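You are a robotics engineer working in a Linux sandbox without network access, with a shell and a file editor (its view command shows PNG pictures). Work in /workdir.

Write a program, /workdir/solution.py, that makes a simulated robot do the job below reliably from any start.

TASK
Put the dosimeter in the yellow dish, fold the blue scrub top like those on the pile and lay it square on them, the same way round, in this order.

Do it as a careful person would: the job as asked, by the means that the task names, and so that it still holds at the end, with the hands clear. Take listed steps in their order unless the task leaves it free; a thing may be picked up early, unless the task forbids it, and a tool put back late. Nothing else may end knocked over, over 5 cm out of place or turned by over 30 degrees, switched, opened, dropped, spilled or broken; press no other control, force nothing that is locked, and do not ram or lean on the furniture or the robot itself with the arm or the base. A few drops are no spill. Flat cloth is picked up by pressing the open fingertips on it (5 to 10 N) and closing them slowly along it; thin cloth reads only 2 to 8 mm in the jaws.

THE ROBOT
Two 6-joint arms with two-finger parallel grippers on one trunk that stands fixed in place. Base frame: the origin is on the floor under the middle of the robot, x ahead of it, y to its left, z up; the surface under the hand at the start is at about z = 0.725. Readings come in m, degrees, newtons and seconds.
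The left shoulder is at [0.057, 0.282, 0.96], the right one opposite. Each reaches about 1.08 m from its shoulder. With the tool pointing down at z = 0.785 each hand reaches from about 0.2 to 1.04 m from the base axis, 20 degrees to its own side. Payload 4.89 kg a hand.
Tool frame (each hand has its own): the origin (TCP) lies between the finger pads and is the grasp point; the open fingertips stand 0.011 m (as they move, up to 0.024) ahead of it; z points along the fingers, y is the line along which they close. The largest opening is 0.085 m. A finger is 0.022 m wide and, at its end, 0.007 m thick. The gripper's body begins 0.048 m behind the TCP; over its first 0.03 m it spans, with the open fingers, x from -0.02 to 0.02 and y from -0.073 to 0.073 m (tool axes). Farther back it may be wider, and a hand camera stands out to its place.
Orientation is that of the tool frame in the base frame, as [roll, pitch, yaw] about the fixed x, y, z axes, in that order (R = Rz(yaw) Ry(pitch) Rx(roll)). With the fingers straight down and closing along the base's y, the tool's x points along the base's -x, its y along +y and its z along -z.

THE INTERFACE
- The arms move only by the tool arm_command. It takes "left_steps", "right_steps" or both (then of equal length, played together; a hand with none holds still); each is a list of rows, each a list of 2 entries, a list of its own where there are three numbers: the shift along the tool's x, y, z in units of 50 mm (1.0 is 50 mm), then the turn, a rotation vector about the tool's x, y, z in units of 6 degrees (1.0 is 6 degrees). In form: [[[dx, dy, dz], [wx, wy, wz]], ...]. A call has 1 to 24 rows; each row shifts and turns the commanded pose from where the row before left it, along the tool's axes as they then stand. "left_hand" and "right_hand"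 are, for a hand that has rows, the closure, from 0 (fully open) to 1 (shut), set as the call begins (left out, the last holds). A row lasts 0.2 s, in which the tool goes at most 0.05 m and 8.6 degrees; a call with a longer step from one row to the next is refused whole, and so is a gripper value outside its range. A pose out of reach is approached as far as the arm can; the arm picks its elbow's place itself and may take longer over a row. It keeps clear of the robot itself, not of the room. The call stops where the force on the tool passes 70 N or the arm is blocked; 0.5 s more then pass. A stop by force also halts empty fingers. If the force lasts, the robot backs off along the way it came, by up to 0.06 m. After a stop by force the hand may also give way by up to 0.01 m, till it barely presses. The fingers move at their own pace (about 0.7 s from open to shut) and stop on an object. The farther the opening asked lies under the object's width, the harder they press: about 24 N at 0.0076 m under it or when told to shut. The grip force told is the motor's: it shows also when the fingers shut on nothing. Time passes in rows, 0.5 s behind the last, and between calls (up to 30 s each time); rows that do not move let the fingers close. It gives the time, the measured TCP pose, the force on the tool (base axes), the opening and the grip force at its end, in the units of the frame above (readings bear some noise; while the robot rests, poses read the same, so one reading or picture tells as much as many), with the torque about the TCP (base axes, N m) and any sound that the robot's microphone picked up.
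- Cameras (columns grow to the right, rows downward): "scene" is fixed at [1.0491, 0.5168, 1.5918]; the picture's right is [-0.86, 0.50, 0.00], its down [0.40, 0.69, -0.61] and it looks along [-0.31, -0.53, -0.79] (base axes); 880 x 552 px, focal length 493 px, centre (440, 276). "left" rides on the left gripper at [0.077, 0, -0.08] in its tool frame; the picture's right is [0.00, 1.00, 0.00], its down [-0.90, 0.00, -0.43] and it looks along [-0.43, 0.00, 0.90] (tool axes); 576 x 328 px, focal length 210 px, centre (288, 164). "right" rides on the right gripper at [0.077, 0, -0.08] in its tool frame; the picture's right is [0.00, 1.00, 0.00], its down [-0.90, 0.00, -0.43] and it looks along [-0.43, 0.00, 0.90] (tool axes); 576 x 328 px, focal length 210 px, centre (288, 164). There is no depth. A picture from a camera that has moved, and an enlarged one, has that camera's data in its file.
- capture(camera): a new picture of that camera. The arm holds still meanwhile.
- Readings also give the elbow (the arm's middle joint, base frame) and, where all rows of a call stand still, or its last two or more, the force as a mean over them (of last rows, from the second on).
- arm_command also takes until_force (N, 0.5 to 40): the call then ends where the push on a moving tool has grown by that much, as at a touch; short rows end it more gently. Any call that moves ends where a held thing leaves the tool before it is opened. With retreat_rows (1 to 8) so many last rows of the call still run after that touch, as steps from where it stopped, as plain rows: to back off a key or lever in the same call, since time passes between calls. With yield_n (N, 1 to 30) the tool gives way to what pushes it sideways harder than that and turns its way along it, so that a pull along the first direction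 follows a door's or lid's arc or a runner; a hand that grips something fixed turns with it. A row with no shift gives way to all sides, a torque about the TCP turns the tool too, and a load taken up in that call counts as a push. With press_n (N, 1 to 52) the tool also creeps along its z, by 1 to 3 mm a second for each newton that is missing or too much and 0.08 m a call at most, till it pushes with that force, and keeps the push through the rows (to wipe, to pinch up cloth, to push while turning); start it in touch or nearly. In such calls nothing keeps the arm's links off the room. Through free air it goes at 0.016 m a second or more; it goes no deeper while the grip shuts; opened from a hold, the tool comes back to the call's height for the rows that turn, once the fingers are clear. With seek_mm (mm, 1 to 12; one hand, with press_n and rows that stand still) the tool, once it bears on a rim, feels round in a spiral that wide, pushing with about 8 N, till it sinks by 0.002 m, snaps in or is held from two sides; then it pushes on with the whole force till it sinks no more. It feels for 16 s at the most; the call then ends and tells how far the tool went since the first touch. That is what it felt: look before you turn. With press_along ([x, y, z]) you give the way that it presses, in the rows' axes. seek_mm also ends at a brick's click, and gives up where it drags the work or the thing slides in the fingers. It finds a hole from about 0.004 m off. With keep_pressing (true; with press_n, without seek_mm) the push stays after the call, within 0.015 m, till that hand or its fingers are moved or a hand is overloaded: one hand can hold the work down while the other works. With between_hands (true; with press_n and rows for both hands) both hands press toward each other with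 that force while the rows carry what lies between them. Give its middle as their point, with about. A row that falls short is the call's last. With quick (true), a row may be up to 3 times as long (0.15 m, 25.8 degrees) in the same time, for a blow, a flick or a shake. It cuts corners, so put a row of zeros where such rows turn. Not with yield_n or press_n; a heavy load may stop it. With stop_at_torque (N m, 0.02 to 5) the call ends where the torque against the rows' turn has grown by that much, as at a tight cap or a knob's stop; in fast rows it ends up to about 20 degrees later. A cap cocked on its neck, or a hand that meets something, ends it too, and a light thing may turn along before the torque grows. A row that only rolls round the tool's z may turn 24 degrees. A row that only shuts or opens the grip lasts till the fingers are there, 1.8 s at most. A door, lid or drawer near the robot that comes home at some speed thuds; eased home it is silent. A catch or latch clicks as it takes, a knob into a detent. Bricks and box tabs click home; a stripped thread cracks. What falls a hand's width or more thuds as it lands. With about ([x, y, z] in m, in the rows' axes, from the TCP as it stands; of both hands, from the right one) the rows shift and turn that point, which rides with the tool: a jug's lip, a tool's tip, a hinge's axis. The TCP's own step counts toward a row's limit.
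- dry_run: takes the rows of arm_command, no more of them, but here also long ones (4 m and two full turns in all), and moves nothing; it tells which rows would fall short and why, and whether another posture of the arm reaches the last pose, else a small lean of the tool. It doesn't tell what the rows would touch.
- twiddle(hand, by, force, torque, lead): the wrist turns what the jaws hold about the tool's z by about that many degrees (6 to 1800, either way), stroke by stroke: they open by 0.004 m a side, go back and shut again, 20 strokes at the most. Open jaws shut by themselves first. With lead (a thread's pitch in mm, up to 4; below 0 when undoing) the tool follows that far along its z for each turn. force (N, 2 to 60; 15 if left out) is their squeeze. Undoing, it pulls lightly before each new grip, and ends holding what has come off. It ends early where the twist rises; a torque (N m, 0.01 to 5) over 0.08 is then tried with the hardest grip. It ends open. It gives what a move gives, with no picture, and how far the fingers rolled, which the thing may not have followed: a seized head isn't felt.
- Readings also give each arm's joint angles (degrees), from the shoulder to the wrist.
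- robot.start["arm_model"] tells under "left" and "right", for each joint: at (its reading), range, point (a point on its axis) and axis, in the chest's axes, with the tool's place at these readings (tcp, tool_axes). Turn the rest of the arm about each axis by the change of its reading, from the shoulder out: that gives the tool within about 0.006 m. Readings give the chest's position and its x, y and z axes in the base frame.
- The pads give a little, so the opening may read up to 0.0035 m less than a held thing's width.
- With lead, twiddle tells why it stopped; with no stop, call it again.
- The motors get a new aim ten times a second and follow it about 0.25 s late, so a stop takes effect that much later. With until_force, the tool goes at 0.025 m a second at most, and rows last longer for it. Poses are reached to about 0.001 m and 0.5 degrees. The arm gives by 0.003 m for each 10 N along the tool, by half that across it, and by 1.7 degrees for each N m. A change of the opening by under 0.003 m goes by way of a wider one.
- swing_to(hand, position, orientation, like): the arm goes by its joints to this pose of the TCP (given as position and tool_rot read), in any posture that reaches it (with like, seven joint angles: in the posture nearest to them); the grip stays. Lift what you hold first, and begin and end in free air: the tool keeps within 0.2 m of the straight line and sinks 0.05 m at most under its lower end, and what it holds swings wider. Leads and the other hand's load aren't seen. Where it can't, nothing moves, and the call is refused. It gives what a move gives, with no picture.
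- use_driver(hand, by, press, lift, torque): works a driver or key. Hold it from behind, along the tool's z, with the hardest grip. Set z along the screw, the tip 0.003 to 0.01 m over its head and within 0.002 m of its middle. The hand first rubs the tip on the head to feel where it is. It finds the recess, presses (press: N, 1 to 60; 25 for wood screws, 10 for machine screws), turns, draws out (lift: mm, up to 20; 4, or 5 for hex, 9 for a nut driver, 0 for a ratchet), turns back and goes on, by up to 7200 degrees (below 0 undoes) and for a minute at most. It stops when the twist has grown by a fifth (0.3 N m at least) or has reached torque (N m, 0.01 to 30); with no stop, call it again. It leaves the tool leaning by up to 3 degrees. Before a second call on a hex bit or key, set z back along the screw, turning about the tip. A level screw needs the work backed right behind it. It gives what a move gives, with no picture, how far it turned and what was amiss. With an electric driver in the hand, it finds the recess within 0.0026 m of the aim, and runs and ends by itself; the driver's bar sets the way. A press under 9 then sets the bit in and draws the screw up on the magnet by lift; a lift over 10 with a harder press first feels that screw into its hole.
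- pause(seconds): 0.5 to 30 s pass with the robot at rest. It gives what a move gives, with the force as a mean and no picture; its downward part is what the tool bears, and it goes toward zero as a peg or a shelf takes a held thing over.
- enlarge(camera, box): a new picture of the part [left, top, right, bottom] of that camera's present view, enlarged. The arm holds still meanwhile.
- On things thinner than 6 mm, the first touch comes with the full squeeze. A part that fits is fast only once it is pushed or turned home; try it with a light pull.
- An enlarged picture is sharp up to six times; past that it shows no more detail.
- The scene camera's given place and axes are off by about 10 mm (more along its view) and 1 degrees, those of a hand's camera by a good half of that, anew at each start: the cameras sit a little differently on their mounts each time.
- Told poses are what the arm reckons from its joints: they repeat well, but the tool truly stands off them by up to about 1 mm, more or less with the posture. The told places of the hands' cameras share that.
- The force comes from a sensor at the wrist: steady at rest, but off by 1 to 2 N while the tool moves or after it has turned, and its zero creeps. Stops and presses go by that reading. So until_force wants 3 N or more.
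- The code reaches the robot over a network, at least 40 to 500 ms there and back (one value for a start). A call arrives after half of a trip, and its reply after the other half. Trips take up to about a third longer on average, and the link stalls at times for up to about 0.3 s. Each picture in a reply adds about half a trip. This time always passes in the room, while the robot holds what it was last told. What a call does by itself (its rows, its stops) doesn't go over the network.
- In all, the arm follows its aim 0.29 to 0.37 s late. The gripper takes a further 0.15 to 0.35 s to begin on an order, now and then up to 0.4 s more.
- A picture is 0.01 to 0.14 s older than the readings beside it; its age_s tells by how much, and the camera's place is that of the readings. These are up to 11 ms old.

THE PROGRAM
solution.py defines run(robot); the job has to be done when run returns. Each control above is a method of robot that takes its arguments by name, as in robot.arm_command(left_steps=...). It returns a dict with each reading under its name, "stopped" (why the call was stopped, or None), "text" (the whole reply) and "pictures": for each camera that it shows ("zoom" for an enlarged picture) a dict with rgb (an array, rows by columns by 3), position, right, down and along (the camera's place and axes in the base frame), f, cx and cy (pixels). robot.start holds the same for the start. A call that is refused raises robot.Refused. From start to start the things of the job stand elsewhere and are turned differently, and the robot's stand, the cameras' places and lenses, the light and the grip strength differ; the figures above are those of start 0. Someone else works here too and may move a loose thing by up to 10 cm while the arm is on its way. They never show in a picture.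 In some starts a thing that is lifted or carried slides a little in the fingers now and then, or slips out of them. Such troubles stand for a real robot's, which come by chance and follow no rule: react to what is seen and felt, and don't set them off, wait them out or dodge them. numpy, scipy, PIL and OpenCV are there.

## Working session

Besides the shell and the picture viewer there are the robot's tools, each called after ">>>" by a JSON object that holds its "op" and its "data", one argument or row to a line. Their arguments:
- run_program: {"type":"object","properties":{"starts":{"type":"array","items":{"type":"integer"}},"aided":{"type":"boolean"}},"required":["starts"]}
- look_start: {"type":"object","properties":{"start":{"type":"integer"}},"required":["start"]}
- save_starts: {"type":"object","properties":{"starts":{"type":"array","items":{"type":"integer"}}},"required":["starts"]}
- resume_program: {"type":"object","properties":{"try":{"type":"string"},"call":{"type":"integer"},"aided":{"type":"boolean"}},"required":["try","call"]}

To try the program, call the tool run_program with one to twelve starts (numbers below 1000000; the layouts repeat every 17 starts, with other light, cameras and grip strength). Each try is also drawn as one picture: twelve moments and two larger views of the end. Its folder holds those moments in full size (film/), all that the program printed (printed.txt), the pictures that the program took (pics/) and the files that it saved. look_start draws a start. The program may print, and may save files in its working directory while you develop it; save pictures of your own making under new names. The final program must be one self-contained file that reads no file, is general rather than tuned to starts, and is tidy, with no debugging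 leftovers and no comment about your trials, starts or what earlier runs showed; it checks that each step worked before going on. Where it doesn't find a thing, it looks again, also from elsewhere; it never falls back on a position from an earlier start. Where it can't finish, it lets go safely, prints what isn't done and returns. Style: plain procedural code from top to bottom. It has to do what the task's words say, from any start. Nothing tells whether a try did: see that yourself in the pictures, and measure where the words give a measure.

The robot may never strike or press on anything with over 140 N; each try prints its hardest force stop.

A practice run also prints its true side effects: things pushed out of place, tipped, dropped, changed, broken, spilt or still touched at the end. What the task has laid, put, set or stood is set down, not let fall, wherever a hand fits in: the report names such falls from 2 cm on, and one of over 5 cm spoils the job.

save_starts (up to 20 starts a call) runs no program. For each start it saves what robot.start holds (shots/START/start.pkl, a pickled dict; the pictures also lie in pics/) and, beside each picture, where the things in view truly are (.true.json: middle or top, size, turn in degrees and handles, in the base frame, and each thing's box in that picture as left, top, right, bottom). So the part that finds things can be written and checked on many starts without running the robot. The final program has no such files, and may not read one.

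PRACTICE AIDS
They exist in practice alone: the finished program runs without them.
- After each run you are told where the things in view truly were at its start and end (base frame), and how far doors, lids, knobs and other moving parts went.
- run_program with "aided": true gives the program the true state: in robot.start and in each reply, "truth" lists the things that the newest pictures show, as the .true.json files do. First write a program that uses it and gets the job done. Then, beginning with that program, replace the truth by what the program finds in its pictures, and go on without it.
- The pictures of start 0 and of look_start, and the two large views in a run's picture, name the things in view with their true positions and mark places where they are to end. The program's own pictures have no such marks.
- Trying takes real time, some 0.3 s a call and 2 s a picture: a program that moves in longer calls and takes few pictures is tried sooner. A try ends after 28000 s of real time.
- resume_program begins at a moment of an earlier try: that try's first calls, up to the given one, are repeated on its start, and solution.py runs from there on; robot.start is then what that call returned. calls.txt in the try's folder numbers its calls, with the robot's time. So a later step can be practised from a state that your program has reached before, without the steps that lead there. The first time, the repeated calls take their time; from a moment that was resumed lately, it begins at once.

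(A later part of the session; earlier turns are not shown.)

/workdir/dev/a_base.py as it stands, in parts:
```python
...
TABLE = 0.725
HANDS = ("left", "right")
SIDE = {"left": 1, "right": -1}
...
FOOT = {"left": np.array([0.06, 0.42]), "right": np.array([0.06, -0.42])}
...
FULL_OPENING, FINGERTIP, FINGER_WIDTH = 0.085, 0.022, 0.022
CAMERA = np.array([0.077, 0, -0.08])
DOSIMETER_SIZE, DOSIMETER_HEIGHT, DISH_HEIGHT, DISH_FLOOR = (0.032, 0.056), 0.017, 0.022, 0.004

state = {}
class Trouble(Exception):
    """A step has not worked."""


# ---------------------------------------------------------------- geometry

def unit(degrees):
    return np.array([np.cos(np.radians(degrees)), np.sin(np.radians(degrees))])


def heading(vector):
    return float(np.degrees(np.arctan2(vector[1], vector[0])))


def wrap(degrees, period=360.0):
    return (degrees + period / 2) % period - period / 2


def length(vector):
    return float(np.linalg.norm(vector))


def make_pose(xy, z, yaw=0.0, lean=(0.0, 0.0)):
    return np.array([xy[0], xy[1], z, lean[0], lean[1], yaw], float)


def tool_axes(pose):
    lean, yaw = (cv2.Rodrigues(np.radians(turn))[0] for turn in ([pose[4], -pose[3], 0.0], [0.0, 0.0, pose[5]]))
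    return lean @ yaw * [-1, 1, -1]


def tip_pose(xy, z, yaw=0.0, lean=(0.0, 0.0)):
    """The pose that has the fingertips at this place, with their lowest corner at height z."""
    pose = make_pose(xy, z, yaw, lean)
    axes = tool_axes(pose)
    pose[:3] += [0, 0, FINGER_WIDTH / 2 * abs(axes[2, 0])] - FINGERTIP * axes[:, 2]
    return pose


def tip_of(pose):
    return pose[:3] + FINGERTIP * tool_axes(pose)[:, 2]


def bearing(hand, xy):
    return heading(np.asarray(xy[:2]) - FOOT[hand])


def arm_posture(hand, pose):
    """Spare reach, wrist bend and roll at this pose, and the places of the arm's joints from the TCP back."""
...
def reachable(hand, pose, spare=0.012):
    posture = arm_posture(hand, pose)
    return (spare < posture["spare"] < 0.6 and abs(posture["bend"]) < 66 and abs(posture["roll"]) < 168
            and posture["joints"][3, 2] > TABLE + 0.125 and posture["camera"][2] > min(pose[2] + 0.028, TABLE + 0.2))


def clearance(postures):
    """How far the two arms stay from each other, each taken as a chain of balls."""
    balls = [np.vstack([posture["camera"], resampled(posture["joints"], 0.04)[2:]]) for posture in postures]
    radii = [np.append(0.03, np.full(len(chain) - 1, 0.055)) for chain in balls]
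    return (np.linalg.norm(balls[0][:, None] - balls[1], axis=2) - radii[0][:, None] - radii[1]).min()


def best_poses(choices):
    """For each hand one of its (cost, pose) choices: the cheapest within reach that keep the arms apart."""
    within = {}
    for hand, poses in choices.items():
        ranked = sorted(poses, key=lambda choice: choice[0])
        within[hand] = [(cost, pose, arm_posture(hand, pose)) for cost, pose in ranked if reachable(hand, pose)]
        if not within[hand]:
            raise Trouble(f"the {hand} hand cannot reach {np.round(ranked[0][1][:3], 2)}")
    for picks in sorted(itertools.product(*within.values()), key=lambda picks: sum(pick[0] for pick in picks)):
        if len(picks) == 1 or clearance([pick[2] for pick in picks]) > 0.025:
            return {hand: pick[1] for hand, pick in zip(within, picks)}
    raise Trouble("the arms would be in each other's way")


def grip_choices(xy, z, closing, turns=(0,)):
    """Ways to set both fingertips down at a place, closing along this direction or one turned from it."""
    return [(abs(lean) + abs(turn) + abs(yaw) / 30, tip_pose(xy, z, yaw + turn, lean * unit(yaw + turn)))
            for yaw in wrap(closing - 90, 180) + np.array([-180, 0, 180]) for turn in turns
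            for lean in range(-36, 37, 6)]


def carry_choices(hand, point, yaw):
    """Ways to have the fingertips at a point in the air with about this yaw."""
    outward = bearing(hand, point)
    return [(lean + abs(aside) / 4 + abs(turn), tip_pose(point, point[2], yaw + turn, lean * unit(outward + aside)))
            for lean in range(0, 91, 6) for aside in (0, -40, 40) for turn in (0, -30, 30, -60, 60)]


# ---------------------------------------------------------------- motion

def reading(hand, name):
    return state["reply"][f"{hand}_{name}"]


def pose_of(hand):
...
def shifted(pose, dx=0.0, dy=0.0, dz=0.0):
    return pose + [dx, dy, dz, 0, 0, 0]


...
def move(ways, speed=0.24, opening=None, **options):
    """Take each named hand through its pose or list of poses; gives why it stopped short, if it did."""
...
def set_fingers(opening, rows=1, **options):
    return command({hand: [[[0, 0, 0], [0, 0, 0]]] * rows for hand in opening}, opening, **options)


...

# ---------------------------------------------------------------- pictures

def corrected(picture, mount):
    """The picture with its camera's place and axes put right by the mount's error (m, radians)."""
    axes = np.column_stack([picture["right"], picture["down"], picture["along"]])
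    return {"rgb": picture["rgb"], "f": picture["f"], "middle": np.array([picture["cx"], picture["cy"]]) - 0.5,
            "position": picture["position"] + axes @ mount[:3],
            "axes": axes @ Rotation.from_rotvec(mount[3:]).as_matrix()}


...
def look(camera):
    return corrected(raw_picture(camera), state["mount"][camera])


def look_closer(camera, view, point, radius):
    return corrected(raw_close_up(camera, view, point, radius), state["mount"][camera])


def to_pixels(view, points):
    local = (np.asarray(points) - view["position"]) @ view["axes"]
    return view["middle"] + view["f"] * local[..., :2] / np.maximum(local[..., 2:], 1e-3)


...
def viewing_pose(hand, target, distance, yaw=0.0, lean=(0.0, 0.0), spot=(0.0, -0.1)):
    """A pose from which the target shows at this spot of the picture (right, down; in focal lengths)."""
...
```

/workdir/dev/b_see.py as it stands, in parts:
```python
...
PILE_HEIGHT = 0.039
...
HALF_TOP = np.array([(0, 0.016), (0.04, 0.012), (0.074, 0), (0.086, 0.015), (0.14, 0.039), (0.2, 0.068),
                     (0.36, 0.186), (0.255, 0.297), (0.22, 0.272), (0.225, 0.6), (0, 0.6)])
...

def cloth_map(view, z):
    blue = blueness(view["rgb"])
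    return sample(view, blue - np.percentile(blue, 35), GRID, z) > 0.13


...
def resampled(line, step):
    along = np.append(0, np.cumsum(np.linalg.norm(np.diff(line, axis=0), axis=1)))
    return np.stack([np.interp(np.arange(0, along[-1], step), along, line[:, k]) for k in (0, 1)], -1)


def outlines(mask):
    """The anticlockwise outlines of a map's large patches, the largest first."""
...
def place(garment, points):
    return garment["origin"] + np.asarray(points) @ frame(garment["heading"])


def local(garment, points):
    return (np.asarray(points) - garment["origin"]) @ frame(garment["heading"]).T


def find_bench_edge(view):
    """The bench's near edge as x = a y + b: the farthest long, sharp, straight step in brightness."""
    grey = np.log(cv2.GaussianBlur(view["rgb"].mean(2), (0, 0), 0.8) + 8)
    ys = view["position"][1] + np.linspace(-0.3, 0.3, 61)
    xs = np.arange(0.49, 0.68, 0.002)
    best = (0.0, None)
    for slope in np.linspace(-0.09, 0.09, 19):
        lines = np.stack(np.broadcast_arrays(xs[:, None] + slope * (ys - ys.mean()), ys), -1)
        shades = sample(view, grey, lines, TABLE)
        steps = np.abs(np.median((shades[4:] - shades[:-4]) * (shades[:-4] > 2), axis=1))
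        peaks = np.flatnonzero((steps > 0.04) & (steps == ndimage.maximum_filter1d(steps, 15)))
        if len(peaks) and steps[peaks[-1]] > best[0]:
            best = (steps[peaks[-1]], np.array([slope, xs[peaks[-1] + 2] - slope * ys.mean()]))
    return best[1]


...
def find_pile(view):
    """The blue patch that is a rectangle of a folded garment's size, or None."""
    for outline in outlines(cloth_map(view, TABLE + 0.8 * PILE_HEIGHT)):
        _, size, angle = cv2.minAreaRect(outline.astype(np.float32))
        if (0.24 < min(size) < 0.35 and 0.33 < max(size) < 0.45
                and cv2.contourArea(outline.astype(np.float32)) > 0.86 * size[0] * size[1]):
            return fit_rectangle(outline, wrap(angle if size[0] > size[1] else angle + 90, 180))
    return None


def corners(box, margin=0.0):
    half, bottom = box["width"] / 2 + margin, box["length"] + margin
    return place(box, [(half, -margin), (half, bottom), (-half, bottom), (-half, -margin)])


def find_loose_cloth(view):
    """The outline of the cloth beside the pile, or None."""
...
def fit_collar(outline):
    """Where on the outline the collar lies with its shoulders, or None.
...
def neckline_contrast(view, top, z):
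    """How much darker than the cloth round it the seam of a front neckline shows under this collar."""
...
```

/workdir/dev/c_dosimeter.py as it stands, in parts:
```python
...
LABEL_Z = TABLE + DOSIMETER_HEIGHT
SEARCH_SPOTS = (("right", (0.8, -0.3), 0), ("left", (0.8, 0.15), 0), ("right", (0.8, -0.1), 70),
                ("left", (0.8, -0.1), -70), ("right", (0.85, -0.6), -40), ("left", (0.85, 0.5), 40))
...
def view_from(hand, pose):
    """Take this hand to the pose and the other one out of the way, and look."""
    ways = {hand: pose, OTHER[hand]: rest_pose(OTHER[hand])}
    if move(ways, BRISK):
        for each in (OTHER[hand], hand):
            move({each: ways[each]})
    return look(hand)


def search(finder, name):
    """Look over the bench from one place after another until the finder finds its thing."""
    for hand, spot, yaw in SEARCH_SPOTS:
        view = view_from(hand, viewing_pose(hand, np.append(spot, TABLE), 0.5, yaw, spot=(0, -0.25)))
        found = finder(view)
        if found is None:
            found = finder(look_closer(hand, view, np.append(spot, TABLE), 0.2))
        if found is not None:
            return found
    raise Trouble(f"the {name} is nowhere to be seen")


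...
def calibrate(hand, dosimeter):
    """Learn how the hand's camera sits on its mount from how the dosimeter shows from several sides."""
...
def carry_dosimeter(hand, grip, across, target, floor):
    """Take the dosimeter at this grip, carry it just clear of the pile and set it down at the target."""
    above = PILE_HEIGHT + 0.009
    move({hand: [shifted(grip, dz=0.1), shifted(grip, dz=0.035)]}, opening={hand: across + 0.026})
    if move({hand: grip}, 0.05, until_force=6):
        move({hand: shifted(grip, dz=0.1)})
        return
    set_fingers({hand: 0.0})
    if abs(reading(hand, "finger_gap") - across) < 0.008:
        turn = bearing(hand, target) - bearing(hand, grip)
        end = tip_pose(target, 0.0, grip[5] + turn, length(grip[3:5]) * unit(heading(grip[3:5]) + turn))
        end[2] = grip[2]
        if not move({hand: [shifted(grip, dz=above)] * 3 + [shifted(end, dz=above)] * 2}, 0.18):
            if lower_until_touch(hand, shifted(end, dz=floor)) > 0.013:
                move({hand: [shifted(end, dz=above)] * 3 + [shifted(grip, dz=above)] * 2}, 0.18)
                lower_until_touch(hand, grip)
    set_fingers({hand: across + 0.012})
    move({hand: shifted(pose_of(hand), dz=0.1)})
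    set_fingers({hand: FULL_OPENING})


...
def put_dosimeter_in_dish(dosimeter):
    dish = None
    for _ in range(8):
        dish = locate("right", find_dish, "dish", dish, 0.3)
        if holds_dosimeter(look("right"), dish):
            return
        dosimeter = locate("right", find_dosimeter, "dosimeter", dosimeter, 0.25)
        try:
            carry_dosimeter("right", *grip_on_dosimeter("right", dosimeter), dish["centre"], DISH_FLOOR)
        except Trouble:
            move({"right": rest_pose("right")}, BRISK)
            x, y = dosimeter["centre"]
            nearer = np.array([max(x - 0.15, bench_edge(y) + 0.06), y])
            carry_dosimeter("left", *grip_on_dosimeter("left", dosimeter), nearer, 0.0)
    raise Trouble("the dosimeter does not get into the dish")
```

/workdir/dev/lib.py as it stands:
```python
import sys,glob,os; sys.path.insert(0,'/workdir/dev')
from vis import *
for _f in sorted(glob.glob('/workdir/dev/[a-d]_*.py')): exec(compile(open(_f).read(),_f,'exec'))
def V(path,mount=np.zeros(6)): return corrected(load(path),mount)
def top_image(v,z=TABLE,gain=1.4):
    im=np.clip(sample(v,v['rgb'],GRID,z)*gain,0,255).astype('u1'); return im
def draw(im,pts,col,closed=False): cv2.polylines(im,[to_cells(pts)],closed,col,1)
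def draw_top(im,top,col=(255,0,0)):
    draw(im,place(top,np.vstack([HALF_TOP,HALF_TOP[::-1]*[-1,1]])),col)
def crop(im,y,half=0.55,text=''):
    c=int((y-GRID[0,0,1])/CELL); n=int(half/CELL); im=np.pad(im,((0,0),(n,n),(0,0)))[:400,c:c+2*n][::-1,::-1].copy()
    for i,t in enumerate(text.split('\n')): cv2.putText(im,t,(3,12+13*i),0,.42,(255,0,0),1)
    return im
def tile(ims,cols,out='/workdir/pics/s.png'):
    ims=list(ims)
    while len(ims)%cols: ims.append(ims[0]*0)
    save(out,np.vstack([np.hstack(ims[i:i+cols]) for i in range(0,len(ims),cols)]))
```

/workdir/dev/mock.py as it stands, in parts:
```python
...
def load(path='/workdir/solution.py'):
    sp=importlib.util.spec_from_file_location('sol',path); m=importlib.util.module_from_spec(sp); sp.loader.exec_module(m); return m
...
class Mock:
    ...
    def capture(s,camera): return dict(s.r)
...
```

```bash
cd /workdir; python3 - <<'E'
s=open('dev/a_base.py').read()
old=s[s.index('def best_poses'):s.index('# ---------------------------------------------------------------- motion')]
s=s.replace(old,'''def best_poses(choices):
    """For each hand one of its (cost, place, yaw, lean) choices: the cheapest in reach that keep the arms apart."""
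    within = {hand: [] for hand in choices}
    for hand, found in within.items():
        for cost, point, yaw, lean in sorted(choices[hand], key=lambda choice: choice[0]):
            pose = tip_pose(point, yaw, lean)
            if reachable(hand, pose):
                found.append((cost, pose, arm_posture(hand, pose)))
            if len(found) == 30:
                break
        if not found:
            raise OutOfReach(f"the {hand} hand cannot reach {np.round(point, 2)}")
    for picks in sorted(itertools.product(*within.values()), key=lambda picks: sum(pick[0] for pick in picks)):
        if len(picks) == 1 or clearance([pick[2] for pick in picks]) > 0.025:
            return {hand: pick[1] for hand, pick in zip(within, picks)}
    raise OutOfReach("the arms would be in each other's way")


def grip_choices(xy, z, closing, turns=(0,), turn_to_come=0.0):
    """Ways to set both fingertips down at a place, closing along this direction or one turned from it."""
    yaws = [(yaw + turn, turn) for yaw in wrap(closing - 90, 180) + np.array([-180, 0, 180]) for turn in turns]
    return [(abs(lean) + abs(turn) + (abs(yaw) + abs(yaw + turn_to_come)) / 12, np.append(xy, z), yaw, lean * unit(yaw))
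            for yaw, turn in yaws for lean in range(-36, 37, 6)]


def carry_choices(hand, point, yaw):
    """Ways to have the fingertips at a point in the air with about this yaw."""
    outward = bearing(hand, point)
    return [(lean + abs(aside) / 4 + abs(turn), point, yaw + turn, lean * unit(outward + aside))
            for lean in range(0, 121, 6) for aside in (0, -40, 40) for turn in (0, -30, 30, -60, 60)
            if lean or not aside]


''')
s=s.replace('''def tip_pose(xy, z, yaw=0.0, lean=(0.0, 0.0)):
    """The pose that has the fingertips at this place, with their lowest corner at height z."""
    pose = make_pose(xy, z, yaw, lean)''','''def tip_pose(point, yaw, lean):
    """The pose that has the fingertips at this point, with their lowest corner at its height."""
    pose = make_pose(point, point[2], yaw, lean)''')
s=s.replace('''    """A step has not worked."""
''','''    """A step has not worked."""


class OutOfReach(Trouble):
    """The arms cannot take up the poses that a step needs."""
''')
s=s.replace('CAMERA = np.array([0.077, 0, -0.08])\n','CAMERA = np.array([0.077, 0, -0.08])\nBRISK = 0.42\n')
open('dev/a_base.py','w').write(s)
s=open('dev/b_see.py').read()
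s=s.replace("line[:, k]) for k in (0, 1)], -1)","column) for column in line.T], -1)")
open('dev/b_see.py','w').write(s)
s=open('dev/c_dosimeter.py').read()
s=s.replace("tip_pose(target, 0.0, grip[5] + turn,","tip_pose(np.append(target, 0), grip[5] + turn,").replace("except Trouble:","except OutOfReach:")
open('dev/c_dosimeter.py','w').write(s)
E
cat > dev/d_cloth.py <<'E'


# ---------------------------------------------------------------- handling cloth

PINCH = 0.045
ANY_WAY = (0, -20, 20, -40, 40, -60, 60, 90)
TOP_LENGTH, HALF_BODY, HALF_SPAN = HALF_TOP[-1, 1], HALF_TOP[-2, 0], HALF_TOP[6, 0]
CORNER_CUT = 0.09


def bench_edge(y):
    return float(state["edge"] @ [y, 1])


def pile_side():
    return corners(state["pile"])[:, 1].max()


def farthest_x(hand, y, radius):
    return FOOT[hand][0] + np.sqrt(max(radius ** 2 - (y - FOOT[hand][1]) ** 2, 0))


def look_at_cloth():
    """The loose cloth's outline, and its collar if that shows."""
    y = pile_side() + 0.42
    view = view_from("left", viewing_pose("left", np.array([bench_edge(y) + 0.22, y, TABLE]), 0.6, 0, (-10, 0), (0, -0.25)))
    outline = find_loose_cloth(view)
    if outline is None:
        raise Trouble("the scrub top is nowhere to be seen")
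    top = fit_collar(outline)
    if top:
        closer = look_closer("left", view, np.append(place(top, (0, 0.06)), TABLE), 0.13)
        top["contrast"] = neckline_contrast(closer, top, TABLE + 0.004)
        top["face"] = 1 if top["contrast"] > 0.025 else -1
    return outline, top


def inside_tip(outline, index, depth=0.026):
    """A place just inside the outline at a tip, and the direction in which the tip points."""
    inward = np.take(outline, [index - 25, index + 25], 0, mode="wrap").mean(0) - outline[index]
    return outline[index] + depth * inward / length(inward), heading(-inward)


def narrowest_tip(outline):
    """The index of the place where the outline reaches out in its narrowest tongue."""
    before, after = np.roll(outline, 24, 0) - outline, np.roll(outline, -24, 0) - outline
    convex = after[:, 0] * before[:, 1] > after[:, 1] * before[:, 0]
    usable = convex & (np.linalg.norm(outline - FOOT["left"], axis=1) < 1.0)
    usable &= outline[:, 0] > bench_edge(outline[:, 1].mean())
    return int(np.argmax(np.where(usable, np.linalg.norm(before + after, axis=1), 0)))


def facing(points):
    """The direction ahead of the line between the left and the right hand's place."""
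    return wrap(heading(points["left"] - points["right"]) - 90)


def hold_ways(grips, stations):
    """The hands' poses for taking what they pinch through stations (x, y, z, facing) of the point between them."""
    tips = {hand: tip_of(grip) for hand, grip in grips.items()}
    middle = np.mean(list(tips.values()), 0)
    half_span, first_facing = length(tips["left"] - middle), facing(tips) if len(grips) == 2 else 0.0
    last, legs = np.append(middle, first_facing), []
    for station in np.array(stations, float):
        count = int(np.ceil(max(length(station[:3] - last[:3]) / 0.19, abs(station[3] - last[3]) / 28, 1)))
        legs.append([best_poses({hand: carry_choices(hand, step[:3] + np.append(SIDE[hand] * half_span * unit(step[3] + 90), 0),
                                                     grip[5] + step[3] - first_facing) for hand, grip in grips.items()})
                     for step in np.linspace(last, station, count + 1)[1:]])
        last = station
    return legs


def follow(legs, speed):
    return move({hand: [poses[hand] for leg in legs for poses in leg] for hand in legs[0][0]}, speed)


def holding(hands):
    return all(reading(hand, "finger_gap") > 0.0012 for hand in hands)


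def let_go(hands):
    ways = {}
    for hand in hands:
        pose = pose_of(hand)
        back = -0.05 * tool_axes(pose)[:, 2]
        ways[hand] = [pose, pose, shifted(pose, *back), shifted(pose, *(back + np.append(-0.03 * unit(bearing(hand, pose)), 0.09)))]
    set_fingers({hand: PINCH for hand in hands})
    move(ways)


def handle(grips, lifting, laying):
    """Pinch the cloth, lift it through some stations, lay it through others and let go; tells if it held."""
    legs = hold_ways(grips, lifting + laying)
    move({hand: [shifted(grip, dz=0.13)] for hand, grip in grips.items()}, BRISK, {hand: PINCH for hand in grips})
    move({hand: [shifted(grip, dz=dz) for dz in (0.035, 0.014, 0.004, 0)] for hand, grip in grips.items()})
    set_fingers({hand: 0.0 for hand in grips}, 3, press_n=7)
    held = holding(grips) and not follow(legs[:len(lifting)], 0.33) and holding(grips)
    peek("hang")
    held = held and not follow(legs[len(lifting):], 0.24) and holding(grips)
    peek("laid")
    if not held:
        raise Trouble("lost hold")
    let_go(grips)
    return held


def draw_out(outline, index):
    """Lift the cloth clear by one tip and lay it down at full length, which brings out an opposite corner."""
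    point, pointing = inside_tip(outline, index)
    tail = np.array([bench_edge(pile_side()) + 0.1, pile_side() + 0.07])
    grips = best_poses({"left": grip_choices(point, TABLE, pointing, ANY_WAY)})
    turn = wrap(70 - pointing) if abs(grips["left"][5] + wrap(70 - pointing)) < 150 else -grips["left"][5]
    handle(grips, [(*(point + tail) / 2, TABLE + 0.4, turn / 2), (*(tail - 0.1 * unit(70)), TABLE + 0.78, turn)],
           [(*(tail + 0.42 * unit(70)), TABLE + 0.17, turn), (*(tail + 0.67 * unit(70)), TABLE + 0.015, turn)])


def drag_on(grips, middle, ahead, slack=0.0):
    """Let the cloth hang from both hands before the bench and draw it over the edge; the last of it stays slack."""
    edge, y = bench_edge(middle[1]), middle[1]
    first = np.mean([grip[:2] for grip in grips.values()], 0)
    first_facing = facing({hand: grip[:2] for hand, grip in grips.items()})
    handle(grips, [(*(0.7 * first + 0.3 * np.array([edge, y])), TABLE + 0.3, first_facing * 0.6), (edge - 0.1, y, TABLE + 0.56, 0)],
           [(edge - 0.02, y, TABLE + 0.27, 0), (*(middle - [max(0.13 - 2 * slack, 0), 0]), TABLE + 0.08 + 1.2 * slack, ahead),
            (*middle, TABLE + 0.015, ahead)])


def spread_by_ends(outline, ends):
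    """Take the drawn-out cloth by both ends and lay it out, which frees the collar."""
    tips = {hand: inside_tip(outline, index) for hand, index in zip(HANDS, ends)}
    grips = best_poses({hand: grip_choices(point, TABLE, pointing, ANY_WAY) for hand, (point, pointing) in tips.items()})
    half_span = length(tips["left"][0] - tips["right"][0]) / 2
    y = pile_side() + 0.06
    wanted = bench_edge(y) + 0.45
    x = min(wanted, farthest_x("right", y, 1.02), farthest_x("left", y + 2 * half_span, 0.96))
    drag_on(grips, np.array([x, y + half_span]), 0, wanted - x)


def shoulder_point(top, side, out):
    """A place just under the shoulder's edge, this far out from the middle or as far as the bench goes."""
    for across in np.arange(out, 0.1, -0.005):
        spot = np.array([side * across, np.interp(across, *HALF_TOP[:7].T) + 0.027])
        x, y = place(top, spot)
        if x > bench_edge(y) + 0.02:
            return spot
    raise OutOfReach("a shoulder hangs off the bench")


def spread_by_side(outline, top, side):
    """Take one side of the top by its hem corner and shoulder and lay the whole of it flat."""
    corner = place(top, (side * HALF_BODY, TOP_LENGTH))
    index = int(np.argmax(local(top, outline) @ [side * 0.6, 1]))
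    if length(outline[index] - corner) > 0.13:
        raise OutOfReach("the hem corner does not show")
    points = {"left": inside_tip(outline, index, 0.035)[0], "right": place(top, shoulder_point(top, side, 0.2))}
    grips = best_poses({hand: grip_choices(point, TABLE, facing(points), ANY_WAY, -facing(points)) for hand, point in points.items()})
    span = length(points["left"] - points["right"])
    y = pile_side() + 0.11
    wanted = bench_edge(y) + 0.43
    right = np.array([min(wanted, farthest_x("right", y, 1.03)), y])
    ahead = np.degrees(np.arcsin((right[0] - min(wanted + 0.03, farthest_x("left", y + span, 1.0))) / span))
    drag_on(grips, right + span / 2 * unit(ahead + 90), ahead)


def folding_path(upper, under, tail):
    """The hands' way (along, up) from a fold's line, to lay cloth with so much over the fold and so much under it."""
    return [(tail + 0.04, upper + tail + 0.04), (-0.3 * upper - CORNER_CUT, 0.7 * upper), (0.05 * upper, 0.9 * upper),
            (0.5 * upper, 0.78 * upper), (0.85 * upper, 0.42 * upper), (upper - 0.008, 0.04), (upper - 0.005, 0.012)]


def fold_hem_under(top, out):
    """Take both shoulders, and lay the top face up with its lower part folded under it."""
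    pile = state["pile"]
    spots = {hand: shoulder_point(top, SIDE[hand] * top["face"], out) for hand in HANDS}
    points = {hand: place(top, spot) for hand, spot in spots.items()}
    grips = best_poses({hand: grip_choices(point, TABLE, top["heading"], ANY_WAY, -facing(points)) for hand, point in points.items()})
    x = bench_edge(pile_side() + 0.3) + 0.02 + FOLDED
    reach_y = FOOT["right"][1] + np.sqrt(0.97 ** 2 - (x - 0.14 - FOOT["right"][0]) ** 2)
    goal = {"origin": np.array([x, min(pile_side() + 0.39, reach_y + pile["width"] / 2)]), "heading": 0.0}
    spots = {hand: spot * [top["face"], 1] for hand, spot in spots.items()}
    across, down = (spots["left"] + spots["right"]) / 2
    ahead = facing({hand: place(goal, spot) for hand, spot in spots.items()})
    under = TOP_LENGTH - FOLDED
    way = [(*place(goal, (across, FOLDED - along)), TABLE + up, ahead)
           for along, up in folding_path(FOLDED - down - PINCH / 2, under, under)]
    first = place(top, (0, 0.2))
    handle(grips, [(*first, TABLE + 0.3, facing(points) * 0.7), way[0]], way[1:])


def fold_sides_onto_pile(top, folded, side, upper_down):
    """Take the top along one side's fold line, and lay it on the pile with both sides folded under."""
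    pile = state["pile"]
    half = pile["width"] / 2
    downs = {"left": folded - 0.03, "right": upper_down}
    points = {hand: place(top, (side * half, down)) for hand, down in downs.items()}
    grips = best_poses({hand: grip_choices(point, TABLE + 0.002, top["heading"] + 90, (0, -15, 15, -30, 30))
                        for hand, point in points.items()})
    down = (downs["left"] + downs["right"] + pile["length"] - folded) / 2
    way = [(*place(pile, (side * (along - half), down)), TABLE + PILE_HEIGHT + up + 0.006, pile["heading"] + 90)
           for along, up in folding_path(2 * half - PINCH / 2, HALF_BODY - half, HALF_SPAN - half)]
    first = (points["left"] + points["right"]) / 2
    handle(grips, [(*(first - [0.03, 0.05]), TABLE + 0.5, facing(points)), way[0]], way[1:])


FOLDED = 0.36
E
cat > dev/dbg.py <<'E'


# ---- DEBUG
import time, pickle, json, traceback
T0 = time.time()
np.set_printoptions(precision=3, suppress=True, linewidth=200, legacy='1.25')
def log(*a):
    with open('log.txt', 'a') as f:
        print('[%6.1f %5.0f]' % (state['reply']['t'], time.time() - T0), *a, file=f)
def bump():
    state['calls'] = state.get('calls', 0) + 1
    return state['calls']
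_command, _raw_close_up, _corrected = command, raw_close_up, corrected
def command(rows, opening=None, **options):
    t0 = time.time(); s0 = state['reply']['t']
    st = _command(rows, opening, **options)
    r = state['reply']
    log('call%d %dr %.1fs' % (bump(), len(next(iter(rows.values()))), r['t'] - s0),
        ' '.join('%s %s F%s g%.4f' % (h[0], np.round(pose_of(h), 3).tolist()[:3] + np.round(pose_of(h)[3:]).astype(int).tolist(), r[h + '_force'], r[h + '_finger_gap']) for h in rows), options or '', 'STOP ' + st if st else '')
    if st: log('   TEXT', r['text'][:400].replace('\n', ' | '))
    return st
def keep(picture, camera, r):
    n = bump()
    for t in r.get('truth') or []:
        state.setdefault('truth', {})[t['name']] = t
    top = [t for t in r.get('truth') or [] if t['name'] == 'blue scrub top' and state.get('cloth')]
    log('pic%d' % n, camera, *[(t['own_corners'], t['neck'], t['lies_open'], t['top_z']) for t in top])
    small = dict(picture, rgb=cv2.imencode('.png', picture['rgb'])[1])
    pickle.dump({'picture': small, 'camera': camera, 'state': {k: v for k, v in state.items() if k not in ('robot', 'reply')}}, open('v%03d_%s.pkl' % (n, camera), 'wb'))
    return picture
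def raw_picture(camera):
    r = state["robot"].capture(camera=camera)
    return keep(r["pictures"][camera], camera, r)
def raw_close_up(camera, *a):
    return keep(_raw_close_up(camera, *a), camera + 'Z', {})
def peek(why):
    log('peek', why); raw_picture('scene')
def traced(name):
    f = globals()[name]
    def g(*a, **k):
        short = lambda x: {k: short(v) for k, v in x.items() if k not in ('rgb', 'axes')} if isinstance(x, dict) else '..' if isinstance(x, np.ndarray) and x.size > 12 else round(x, 3) if isinstance(x, float) else [short(v) for v in x] if isinstance(x, (tuple, list)) else x
        log('>>', name, *short(a))
        r = f(*a, **k)
        log('<<', name, short(r))
        return r
    globals()[name] = g
for _n in TRACE if 'TRACE' in globals() else 'locate calibrate holds_dosimeter carry_dosimeter lower_until_touch look_at_cloth draw_out spread_by_ends spread_by_side fold_hem_under fold_sides_onto_pile find_pile find_bench_edge'.split():
    if _n in globals(): traced(_n)
def begin(robot):
    state.update(robot=robot, reply=robot.start, mount={c: np.zeros(6) for c in ('left', 'right', 'scene')})
    state['truth'] = {}
    for t in reversed(robot.start.get('truth') or []):
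        state['truth'][t['name']] = t
E
cat > dev/e5.py <<'E'

def look_at_pile():
    middle = np.append(place(state['pile'], (0, 0.18)), TABLE + PILE_HEIGHT)
    return view_from('right', viewing_pose('right', middle, 0.48, 0, (-6, 0), (0, -0.3)))
def folded_length(outline, top):
    p = local(top, outline); p = p[(abs(p[:, 0]) < 0.17) & (p[:, 1] > 0.2)]
    return np.polyfit(p[:, 0], p[:, 1], 1)
def job(robot):
    f = robot.start['pictures']['scene']['f']
    out, upper = VAR.get(f, (0.18, None))
    log('variant', f, out, upper)
    state['pile'] = search(find_pile, 'pile')
    dosimeter = calibrate('right', calibrate('left', None))
    log(state['mount'])
    put_dosimeter_in_dish(dosimeter)
    state['pile'] = find_pile(look_at_pile())
    state['edge'] = np.array([0, 0.6])
    state['cloth'] = True
    look_at_cloth()
    state['edge'] = find_bench_edge(look('left'))
    done = []
    for cycle in range(6):
        set_fingers({h: FULL_OPENING for h in HANDS}) if False else None
        outline, top = look_at_cloth()
        gaps = np.linalg.norm(outline[::3, None] - outline[::3], axis=2)
        ends = sorted(3 * np.array(np.unravel_index(gaps.argmax(), gaps.shape)), key=lambda k: -outline[k, 1])
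        log('diameter', gaps.max(), outline[ends], 'done', done)
        if top and done[-1] == 'hem':
            slope, folded = folded_length(outline, top)
            log('folded', slope, folded)
            fold_sides_onto_pile(top, folded, -1, upper or max(2 * folded - TOP_LENGTH + 0.035, 0.07))
            look_at_pile(); look('scene')
            return
        if top and min(top['clear']) > out:
            try:
                fold_hem_under(top, out); done.append('hem'); continue
            except OutOfReach as e:
                log('no:', e)
        if top:
            try:
                side = top['face'] if top['clear'][(1 - top['face']) // 2] > 0.19 else -top['face']
                spread_by_side(outline, top, side); done.append('side'); continue
            except OutOfReach as e:
                log('no:', e)
        if done and done[-1] == 'rope' and gaps.max() > 0.6:
            spread_by_ends(outline, ends); done.append('ends')
        else:
            draw_out(outline, ends[1] if done else narrowest_tip(outline)); done.append('rope')
def run(robot):
    begin(robot)
    try:
        job(robot)
    except Exception:
        log(traceback.format_exc())
        print(traceback.format_exc()[-300:])
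VAR = {}
E
cat > /tmp/plan.py <<'E'
exec(open('/workdir/dev/lib.py').read())
import time
L=json.load(open('/workdir/dev/layouts.json'))
L.update({'6':dict(c=[.87,-.21],yaw=3),'11':dict(c=[.90,-.17],yaw=1),'16':dict(c=[.86,-.075],yaw=2)})
XE=[.61,.61,.56,.56,.56,.61,.61,.56,.56,.56,.61,.66,.56,.56,.61,.56,.56]
json.dump({k:dict(v,xe=XE[int(k)]) for k,v in L.items()},open('/workdir/dev/layouts.json','w'))
def handle(grips,a,b):
    legs=hold_ways(grips,a+b); P={h:np.array([grips[h]]+[p[h] for l in legs for p in l]) for h in grips}
    state['info']=' '.join('%s y%d>%d l%d/%d j%d'%(h[0],p[0,5],p[-1,5],length(p[0,3:5]),np.linalg.norm(p[:,3:5],axis=1).max(),np.abs(np.diff(p[:,3:],axis=0)).max()) for h,p in P.items())
def circle(c,r=.05): return c+r*np.stack([unit(a) for a in np.arange(0,360,2.3)])
for s in range(17):
    l=L[str(s)]; state['pile']={'origin':np.array(l['c'])+.186*unit(l['yaw']),'heading':l['yaw'],'width':.286,'length':.372}; xe=XE[s]; state['edge']=np.array([0,xe]); y=pile_side()
    tail=np.array([xe+.1,y+.07]); rope=np.vstack([circle(tail+.05*unit(70)),circle(tail+.68*unit(70))])
    diag={'origin':np.array([xe+.10,y+.21]),'heading':-143,'face':-1}
    flat={'origin':np.array([min(xe+.43,farthest_x('right',y+.11,1.03))-.21,y+.04]),'heading':-95,'face':1}
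    x=xe+.38; T={'origin':np.array([x,min(y+.39,-.42+np.sqrt(.97**2-(x-.2)**2)+.143)]),'heading':0}
    print(s)
    for name,f in (('rope',lambda:draw_out(circle(np.array([.8,y+.4])),70)),('ends',lambda:spread_by_ends(rope,(157+30,109))),('side',lambda:spread_by_side(circle(np.array([min(xe+.45,.97),y+.72])),diag,-1)),('S1diag',lambda:fold_hem_under(diag,.18)),('S1flat',lambda:fold_hem_under(flat,.18)),('S1swap',lambda:fold_hem_under(dict(flat,face=-1),.18)),('F5',lambda:fold_sides_onto_pile(T,.36,-1,.15))):
        t=time.time()
        try: f(); r=state['info']
        except OutOfReach as e: r='XX '+str(e)
        if s in (0,11,12) or r[0]=='X': print('   ',name,r,'%.1fs'%(time.time()-t))
E
python3 /tmp/plan.py
```

```text
0
    rope l y71>-20 l0/60 j21 0.2s
    ends l y-20>0 l6/18 j17 r y-19>0 l0/29 j22 0.4s
    side l y44>79 l12/24 j23 r y44>79 l18/30 j21 0.5s
    S1diag l y-53>-90 l0/30 j29 r y-33>-70 l24/60 j26 0.6s
    S1flat l y-5>89 l18/29 j29 r y-5>89 l0/66 j30 0.6s
    S1swap l y-5>-95 l6/30 j29 r y-5>-95 l30/60 j26 0.6s
    F5 l y0>4 l18/66 j29 r y15>19 l12/41 j24 0.6s
1
2
    side XX the right hand cannot reach [0.62 0.48 0.72] 0.1s
3
4
    side XX the right hand cannot reach [0.62 0.48 0.72] 0.1s
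5
6
7
    S1flat XX the left hand cannot reach [ 0.97 -0.2   0.72] 0.1s
    F5 XX the left hand cannot reach [ 0.66 -0.57  1.29] 0.3s
8
9
    F5 XX the left hand cannot reach [ 0.75 -0.41  1.29] 0.3s
10
    S1flat XX the right hand cannot reach [0.93 0.18 1.27] 0.2s
11
    rope l y71>-20 l0/60 j20 0.3s
    ends l y-20>0 l24/24 j22 r y-19>0 l0/36 j27 0.5s
    side XX the right hand cannot reach [0.72 0.4  0.72] 0.1s
    S1diag l y-53>-90 l0/36 j29 r y7>-30 l29/72 j35 0.7s
    S1flat XX a shoulder hangs off the bench 0.0s
    S1swap XX a shoulder hangs off the bench 0.0s
    F5 l y0>1 l30/60 j27 r y0>1 l18/48 j27 0.6s
12
    rope l y71>-20 l0/42 j18 0.3s
    ends l y-21>0 l6/12 j10 r y-19>0 l0/30 j15 0.4s
    side XX the right hand cannot reach [0.62 0.49 0.72] 0.1s
    S1diag l y-53>-90 l0/24 j23 r y-13>-50 l30/54 j25 0.6s
    S1flat l y-5>90 l0/24 j23 r y-5>90 l0/78 j34 0.8s
    S1swap l y-5>-101 l6/23 j23 r y15>-81 l30/54 j23 0.6s
    F5 l y0>-5 l24/36 j21 r y0>-5 l18/42 j25 0.6s
13
    rope XX the left hand cannot reach [ 0.63 -0.36  1.5 ] 0.2s
    S1flat XX the left hand cannot reach [ 0.97 -0.23  0.72] 0.1s
    F5 XX the left hand cannot reach [ 0.67 -0.59  1.29] 0.3s
14
    side XX the right hand cannot reach [0.67 0.45 0.72] 0.1s
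    S1flat XX a shoulder hangs off the bench 0.0s
    S1swap XX a shoulder hangs off the bench 0.0s
15
    side XX the right hand cannot reach [0.62 0.49 0.72] 0.1s
16
    side XX the right hand cannot reach [0.62 0.5  0.72] 0.2s
    S1flat XX the right hand cannot reach [0.88 0.25 1.27] 0.3s
```

```bash
cd /workdir; python3 - <<'E'
s=open('dev/d_cloth.py').read()
old=s[s.index('def hold_ways'):s.index('def follow')]
s=s.replace(old,'''def hold_ways(grips, stations):
    """The hands' poses for taking what they pinch through stations (x, y, z, facing) of the point between them.

    On the way to the last station, what is out of reach is drawn in toward the robot.
    """
    tips = {hand: tip_of(grip) for hand, grip in grips.items()}
    middle, feet = np.mean(list(tips.values()), 0), np.mean([FOOT[hand] for hand in grips], 0)
    first_facing = facing(tips) if len(grips) == 2 else 0.0

    def poses_at(station, give):
        inward = unit(heading(feet - station[:2]))
        for drawn in np.arange(0, give + 0.001, 0.015):
            try:
                return best_poses({hand: carry_choices(
                    hand, np.append(station[:2] + drawn * inward
                                    + SIDE[hand] * length(tips[hand] - middle) * unit(station[3] + 90), station[2]),
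                    grip[5] + station[3] - first_facing) for hand, grip in grips.items()})
            except OutOfReach:
                continue
        raise OutOfReach(f"the hands cannot hold the cloth at {np.round(station, 2)}")

    last, legs = np.append(middle, first_facing), []
    for station in np.array(stations, float):
        count = int(np.ceil(max(length(station[:3] - last[:3]) / 0.19, abs(station[3] - last[3]) / 28, 1)))
        legs.append([poses_at(step, 0 if np.allclose(step, stations[-1]) else 0.15)
                     for step in np.linspace(last, station, count + 1)[1:]])
        last = station
    return legs


''')
open('dev/d_cloth.py','w').write(s)
import pickle
V={}
for st,v in ((0,(0.18,None)),(1,(0.21,None)),(3,(0.15,None)),(8,(0.18,0.07)),(12,(0.21,0.07)),(5,(0.18,None))):
    V[pickle.load(open(f'shots/{st}/start.pkl','rb'))['pictures']['scene']['f']]=v
s=open('dev/e5.py').read().replace('VAR = {}','VAR = %r'%V); open('dev/e5.py','w').write(s); print(V)
E
python3 /tmp/plan.py | grep -B1 XX | tr '\n' ' '
cat > dev/build.sh <<'E'
#!/bin/sh
cd /workdir/dev; cat a_base.py b_see.py c_dosimeter.py d_cloth.py dbg.py "$@" > ../solution.py; python3 -m pyflakes ../solution.py 2>/dev/null; python3 -m py_compile ../solution.py
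E
chmod +x dev/build.sh; dev/build.sh e5.py
cat > /tmp/mock2.py <<'E'
"""mock with a crude renderer: flat polygons"""
import sys; sys.path.insert(0,'/workdir/dev')
from mock import *
import cv2,os
os.makedirs('/tmp/mk',exist_ok=True); os.chdir('/tmp/mk'); os.system('rm -f *')
LAY=json.load(open('/workdir/dev/layouts.json'))
class M2(Mock):
    def __init__(s,m,st):
        super().__init__(m,st); s.l=LAY[str(st)]; s.dos=np.array(s.l['dos'][:2]); s.held=None
    def arm_command(s,**k):
        r=super().arm_command(**k)
        for h in ('left','right'):
            p=np.array(r[h+'_position'])
            if k.get(h+'_hand')==1 and np.linalg.norm(p[:2]-s.dos)<.03: s.held=h; r[h+'_finger_gap']=.031
            elif h+'_hand' in k and s.held==h: s.held=None; s.dos=p[:2]
        return r
    def render(s,cam,box=None):
        if cam=='scene': return s.start['pictures']['scene']
        R=Rotation.from_euler('xyz',s.r[cam+'_tool_rot'],degrees=True).as_matrix(); a=np.radians(25.5)
        p=dict(position=np.array(s.r[cam+'_position'])+R@[.077,0,-.08],right=R@[0,1,0],down=R@[-np.cos(a),0,-np.sin(a)],along=R@[-np.sin(a),0,np.cos(a)],f=210.,cx=288.,cy=164.,rgb=np.full((328,576,3),150,'u1'))
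        if box: z=576/(box[2]-box[0]); assert box[0]>=0 and box[2]<=576 and box[1]>=0 and box[3]<=328; p.update(f=210*z,cx=(288-box[0])*z,cy=(164-box[1])*z)
        v=s.m.corrected(p,np.array([.005,-.004,.008,.01,0,.005]))
        def rect(c,w,l,yaw,z,col):
            q=s.m.place({'origin':np.array(c[:2]),'heading':yaw},np.array([(1,1),(1,-1),(-1,-1),(-1,1)])*[w/2,l/2]); q=np.column_stack([q,[z]*4])
            if ((q-v['position'])@v['axes'])[:,2].min()>.02: cv2.fillConvexPoly(p['rgb'],(s.m.to_pixels(v,q)*16).astype('i4'),col,cv2.LINE_AA,4)
        rect(s.l['c'],.286,.36,s.l['yaw'],.76,(40,90,110)); rect(s.l['dish'],.1,.12,20,.747,(200,170,30)); rect(s.l['top'],.2,.2,30,.73,(40,90,110))
        rect(s.dos,.034,.058,30,.742,(20,20,20)); rect(s.dos,.028,.049,30,.742,(200,170,30))
        return p
    def capture(s,camera): return dict(s.r,pictures={camera:s.render(camera)})
    def enlarge(s,camera,box): return dict(s.r,pictures={'zoom':s.render(camera,box)})
for st in sys.argv[1:]:
    m=load(); rb=M2(m,int(st)); print('start',st); m.run(rb); print(' t',rb.r['t'])
E
cp /tmp/mock2.py dev/; python3 dev/mock2.py 0 2>&1 | cut -c1-200; grep -v -e '\] call' -e '\] pic' /tmp/mk/log.txt | cut -c1-200 | head -50
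```

```text
{492.7: (0.18, None), 532.3: (0.21, None), 579.6: (0.15, None), 754.1: (0.18, 0.07), 510.0: (0.21, 0.07), 588.0: (0.18, None)}
2     side XX the right hand cannot reach [0.62 0.48 0.72] 0.1s -- 4     side XX the right hand cannot reach [0.62 0.48 0.72] 0.1s -- 7     S1flat XX the left hand cannot reach [ 0.97 -0.2   0.72] 0.1s     F5 XX the hands cannot hold the cloth at [ 0.75 -0.58  0.78 85.  ] 2.0s --     ends l y-20>0 l24/24 j22 r y-19>0 l0/36 j27 0.4s     side XX the right hand cannot reach [0.72 0.4  0.72] 0.1s     S1diag l y-53>-90 l0/36 j29 r y7>-30 l29/72 j35 0.5s     S1flat XX a shoulder hangs off the bench 0.0s     S1swap XX a shoulder hangs off the bench 0.0s --     ends l y-21>0 l6/12 j10 r y-19>0 l0/30 j15 0.3s     side XX the right hand cannot reach [0.62 0.49 0.72] 0.1s -- 13     S1flat XX the left hand cannot reach [ 0.97 -0.23  0.72] 0.1s     F5 XX the hands cannot hold the cloth at [ 0.76 -0.6   0.78 87.  ] 2.3s 14     side XX the right hand cannot reach [0.67 0.45 0.72] 0.2s     S1flat XX a shoulder hangs off the bench 0.0s     S1swap XX a shoulder hangs off the bench 0.0s 15     side XX the right hand cannot reach [0.62 0.49 0.72] 0.1s 16     side XX the right hand cannot reach [0.62 0.5  0.72] 0.1s start 0
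 t 200.3999999999999
[   0.0     0] variant 492.7 0.18 None
[   1.8     0] >> find_pile {'f': 210.0, 'middle': array([287.5, 163.5]), 'position': array([ 0.7  , -0.3  ,  1.215])}
[   1.8     0] << find_pile {'origin': array([ 1.056, -0.209]), 'heading': 5.005, 'width': 0.297, 'length': 0.387}
[   1.8     0] >> calibrate left None
[   1.8     0] >> locate left <function find_dosimeter at 0x7f4de6261f80> dosimeter None 0.28
[   5.4     0] << locate {'centre': array([0.782, 0.077]), 'size': array([0.032, 0.054]), 'along': 30.39}
[  16.6     0] << calibrate {'centre': array([0.782, 0.077]), 'size': array([0.032, 0.054]), 'along': 30.39}
[  16.6     0] >> calibrate right {'centre': array([0.782, 0.077]), 'size': array([0.032, 0.054]), 'along': 30.39}
[  16.6     0] >> locate right <function find_dosimeter at 0x7f4de6261f80> dosimeter {'centre': array([0.782, 0.077]), 'size': array([0.032, 0.054]), 'along': 30.39} 0.28
[  19.2     0] << locate {'centre': array([0.787, 0.083]), 'size': array([0.032, 0.054]), 'along': 30.132}
[  30.2     0] << calibrate {'centre': array([0.787, 0.083]), 'size': array([0.032, 0.054]), 'along': 30.132}
[  30.2     0] {'left': array([ 0.005, -0.004,  0.008,  0.009,  0.   ,  0.005]), 'right': array([ 0.005, -0.004,  0.008,  0.009,  0.   ,  0.005]), 'scene': array([0., 0., 0., 0., 0., 0.])}
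[  30.2     0] >> locate right <function find_dish at 0x7f4de6262020> dish None 0.3
[  33.8     0] << locate {'centre': array([ 0.823, -0.502]), 'size': array([0.102, 0.122]), 'along': 20.046}
[  33.8     0] >> holds_dosimeter {'f': 210.0, 'middle': array([287.5, 163.5]), 'position': array([ 0.764, -0.491,  1.027])} {'centre': array([ 0.823, -0.502]), 'size': array([0.102, 0.122]), 'along':
[  33.8     0] << holds_dosimeter False
[  33.8     0] >> locate right <function find_dosimeter at 0x7f4de6261f80> dosimeter {'centre': array([0.787, 0.083]), 'size': array([0.032, 0.054]), 'along': 30.132} 0.25
[  36.4     0] << locate {'centre': array([0.78 , 0.084]), 'size': array([0.031, 0.052]), 'along': 29.989}
[  36.4     0] >> carry_dosimeter right [ 0.78   0.084  0.75   0.     0.    29.989] 0.032 [ 0.823 -0.502] 0.004
[  46.6     0] >> lower_until_touch right [  0.823  -0.502   0.754   0.      0.    -11.139]
[  49.0     0] << lower_until_touch -0.004
[  53.0     0] << carry_dosimeter None
[  53.0     0] >> locate right <function find_dish at 0x7f4de6262020> dish {'centre': array([ 0.823, -0.502]), 'size': array([0.102, 0.122]), 'along': 20.046} 0.3
[  54.4     1] << locate {'centre': array([ 0.823, -0.502]), 'size': array([0.102, 0.122]), 'along': 19.968}
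[  54.4     1] >> holds_dosimeter {'f': 210.0, 'middle': array([287.5, 163.5]), 'position': array([ 0.764, -0.491,  1.027])} {'centre': array([ 0.823, -0.502]), 'size': array([0.102, 0.122]), 'along':
[  54.4     1] << holds_dosimeter True
[  56.2     1] >> find_pile {'f': 210.0, 'middle': array([287.5, 163.5]), 'position': array([ 0.757, -0.242,  1.219])}
[  56.2     1] << find_pile {'origin': array([ 1.043, -0.209]), 'heading': 3.736, 'width': 0.29, 'length': 0.346}
[  56.2     1] >> look_at_cloth
[  58.4     1] << look_at_cloth ['..', None]
[  58.4     1] >> find_bench_edge {'f': 210.0, 'middle': array([287.5, 163.5]), 'position': array([0.68 , 0.371, 1.299])}
[  58.4     1] << find_bench_edge [0.01  0.568]
[  58.4     1] >> look_at_cloth
[  59.6     1] << look_at_cloth ['..', None]
[  59.6     1] diameter 0.2835315339727964 [[0.779 0.408]
 [1.053 0.337]] done []
[  59.6     1] >> draw_out .. 100
[  69.8     1] peek hang
[  77.4     1] peek laid
[  80.8     1] << draw_out None
[  80.8     1] >> look_at_cloth
[  83.0     1] << look_at_cloth ['..', None]
[  83.0     1] diameter 0.2835315339727964 [[0.779 0.408]
 [1.053 0.337]] done ['rope']
[  83.0     1] >> draw_out .. 201
[  93.4     2] peek hang
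[ 101.0     2] peek laid
[ 104.4     2] << draw_out None
[ 104.4     2] >> look_at_cloth
[ 107.0     2] << look_at_cloth ['..', None]
```

```bash
cd /workdir; python3 - <<'E'
s=open('dev/d_cloth.py').read()
s=s.replace('''viewing_pose("left", np.array([bench_edge(y) + 0.22, y, TABLE]), 0.6, 0, (-10, 0), (0, -0.25)))''','''make_pose([bench_edge(y) + 0.02, y], TABLE + 0.54, 0, (9, 0)))''')
open('dev/d_cloth.py','w').write(s)
s=open('dev/c_dosimeter.py').read()
s=s.replace("    if move(ways, BRISK):","    if move(ways, BRISK, {each: FULL_OPENING for each in HANDS}):").replace("    set_fingers({hand: FULL_OPENING})\n","")
s=s.replace("0.5, yaw, spot=(0, -0.25))","0.5, yaw, spot=(0, -0.2))").replace('(("right", (0.8, -0.3), 0)','(("right", (0.82, -0.3), 0)')
open('dev/c_dosimeter.py','w').write(s)
s=open('dev/e5.py').read()
s=s.replace("middle, 0.48, 0, (-6, 0), (0, -0.3))","middle, 0.5, 0, (0, 0), (0, -0.22))")
s=s.replace("""    look_at_cloth()
    state['edge'] = find_bench_edge(look('left'))
""","""    state['edge'] = find_bench_edge(view_from('left', make_pose([0.58, pile_side() + 0.42], TABLE + 0.5, 0, (3, 0))))
""").replace("        set_fingers({h: FULL_OPENING for h in HANDS}) if False else None\n","")
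open('dev/e5.py','w').write(s)
s=open('dev/b_see.py').read()
s=s.replace('''        if (0.24 < min(size) < 0.35 and 0.33 < max(size) < 0.45
''','''        if (0.24 < min(size) < 0.35 and 0.33 < max(size) < 0.45 and in_picture(view, outline, z).all()
''').replace('''    for outline in outlines(cloth_map(view, TABLE + 0.8 * PILE_HEIGHT)):''','''    z = TABLE + 0.8 * PILE_HEIGHT
    for outline in outlines(cloth_map(view, z)):''')
s=s.replace('''def cloth_map''','''def in_picture(view, points, z):
    pixels = to_pixels(view, np.concatenate([points, np.full_like(points[..., :1], z)], -1))
    return np.all((pixels > 3) & (pixels < np.array(view["rgb"].shape[1::-1]) - 4), -1)


def cloth_map''')
s=s.replace("(shades[:-4] > 2)","in_picture(view, lines[:-4], TABLE)")
open('dev/b_see.py','w').write(s)
E
dev/build.sh e5.py; for s in 1 3 8 12 5 13; do python3 dev/mock2.py $s 2>&1 | cut -c1-200 | head -5; grep -e '<< find_pile' /tmp/mk/log.txt | cut -c1-200 | tail -1; done
```

```text
start 1
(y) + 0.02, y], TABLE + 0.54, 0, (9, 0)))
                                        ~~~~~~~~~~^^^
  File "/workdir/solution.py", line 638, in bench_edge
    return float(state["edge"] @ [y, 1])
[  54.4     1] << find_pile {'origin': array([ 1.05 , -0.196]), 'heading': 2.22, 'width': 0.29, 'length': 0.377}
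start 3
(y) + 0.02, y], TABLE + 0.54, 0, (9, 0)))
                                        ~~~~~~~~~~^^^
  File "/workdir/solution.py", line 638, in bench_edge
    return float(state["edge"] @ [y, 1])
[  54.0     1] << find_pile {'origin': array([ 1.016, -0.296]), 'heading': -2.112, 'width': 0.29, 'length': 0.377}
start 8
(y) + 0.02, y], TABLE + 0.54, 0, (9, 0)))
                                        ~~~~~~~~~~^^^
  File "/workdir/solution.py", line 638, in bench_edge
    return float(state["edge"] @ [y, 1])
[  53.6     1] << find_pile {'origin': array([ 0.989, -0.14 ]), 'heading': 0.738, 'width': 0.29, 'length': 0.377}
start 12
42, in pile_side
    return corners(state["pile"])[:, 1].max()
           ~~~~~~~^^^^^^^^^^^^^^^
  File "/workdir/solution.py", line 437, in corners
[  53.6     1] << find_pile None
start 5
42, in pile_side
    return corners(state["pile"])[:, 1].max()
           ~~~~~~~^^^^^^^^^^^^^^^
  File "/workdir/solution.py", line 437, in corners
[  54.0     1] << find_pile None
start 13
(y) + 0.02, y], TABLE + 0.54, 0, (9, 0)))
                                        ~~~~~~~~~~^^^
  File "/workdir/solution.py", line 638, in bench_edge
    return float(state["edge"] @ [y, 1])
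[  56.2     1] << find_pile {'origin': array([ 1.024, -0.498]), 'heading': -3.125, 'width': 0.29, 'length': 0.377}
```

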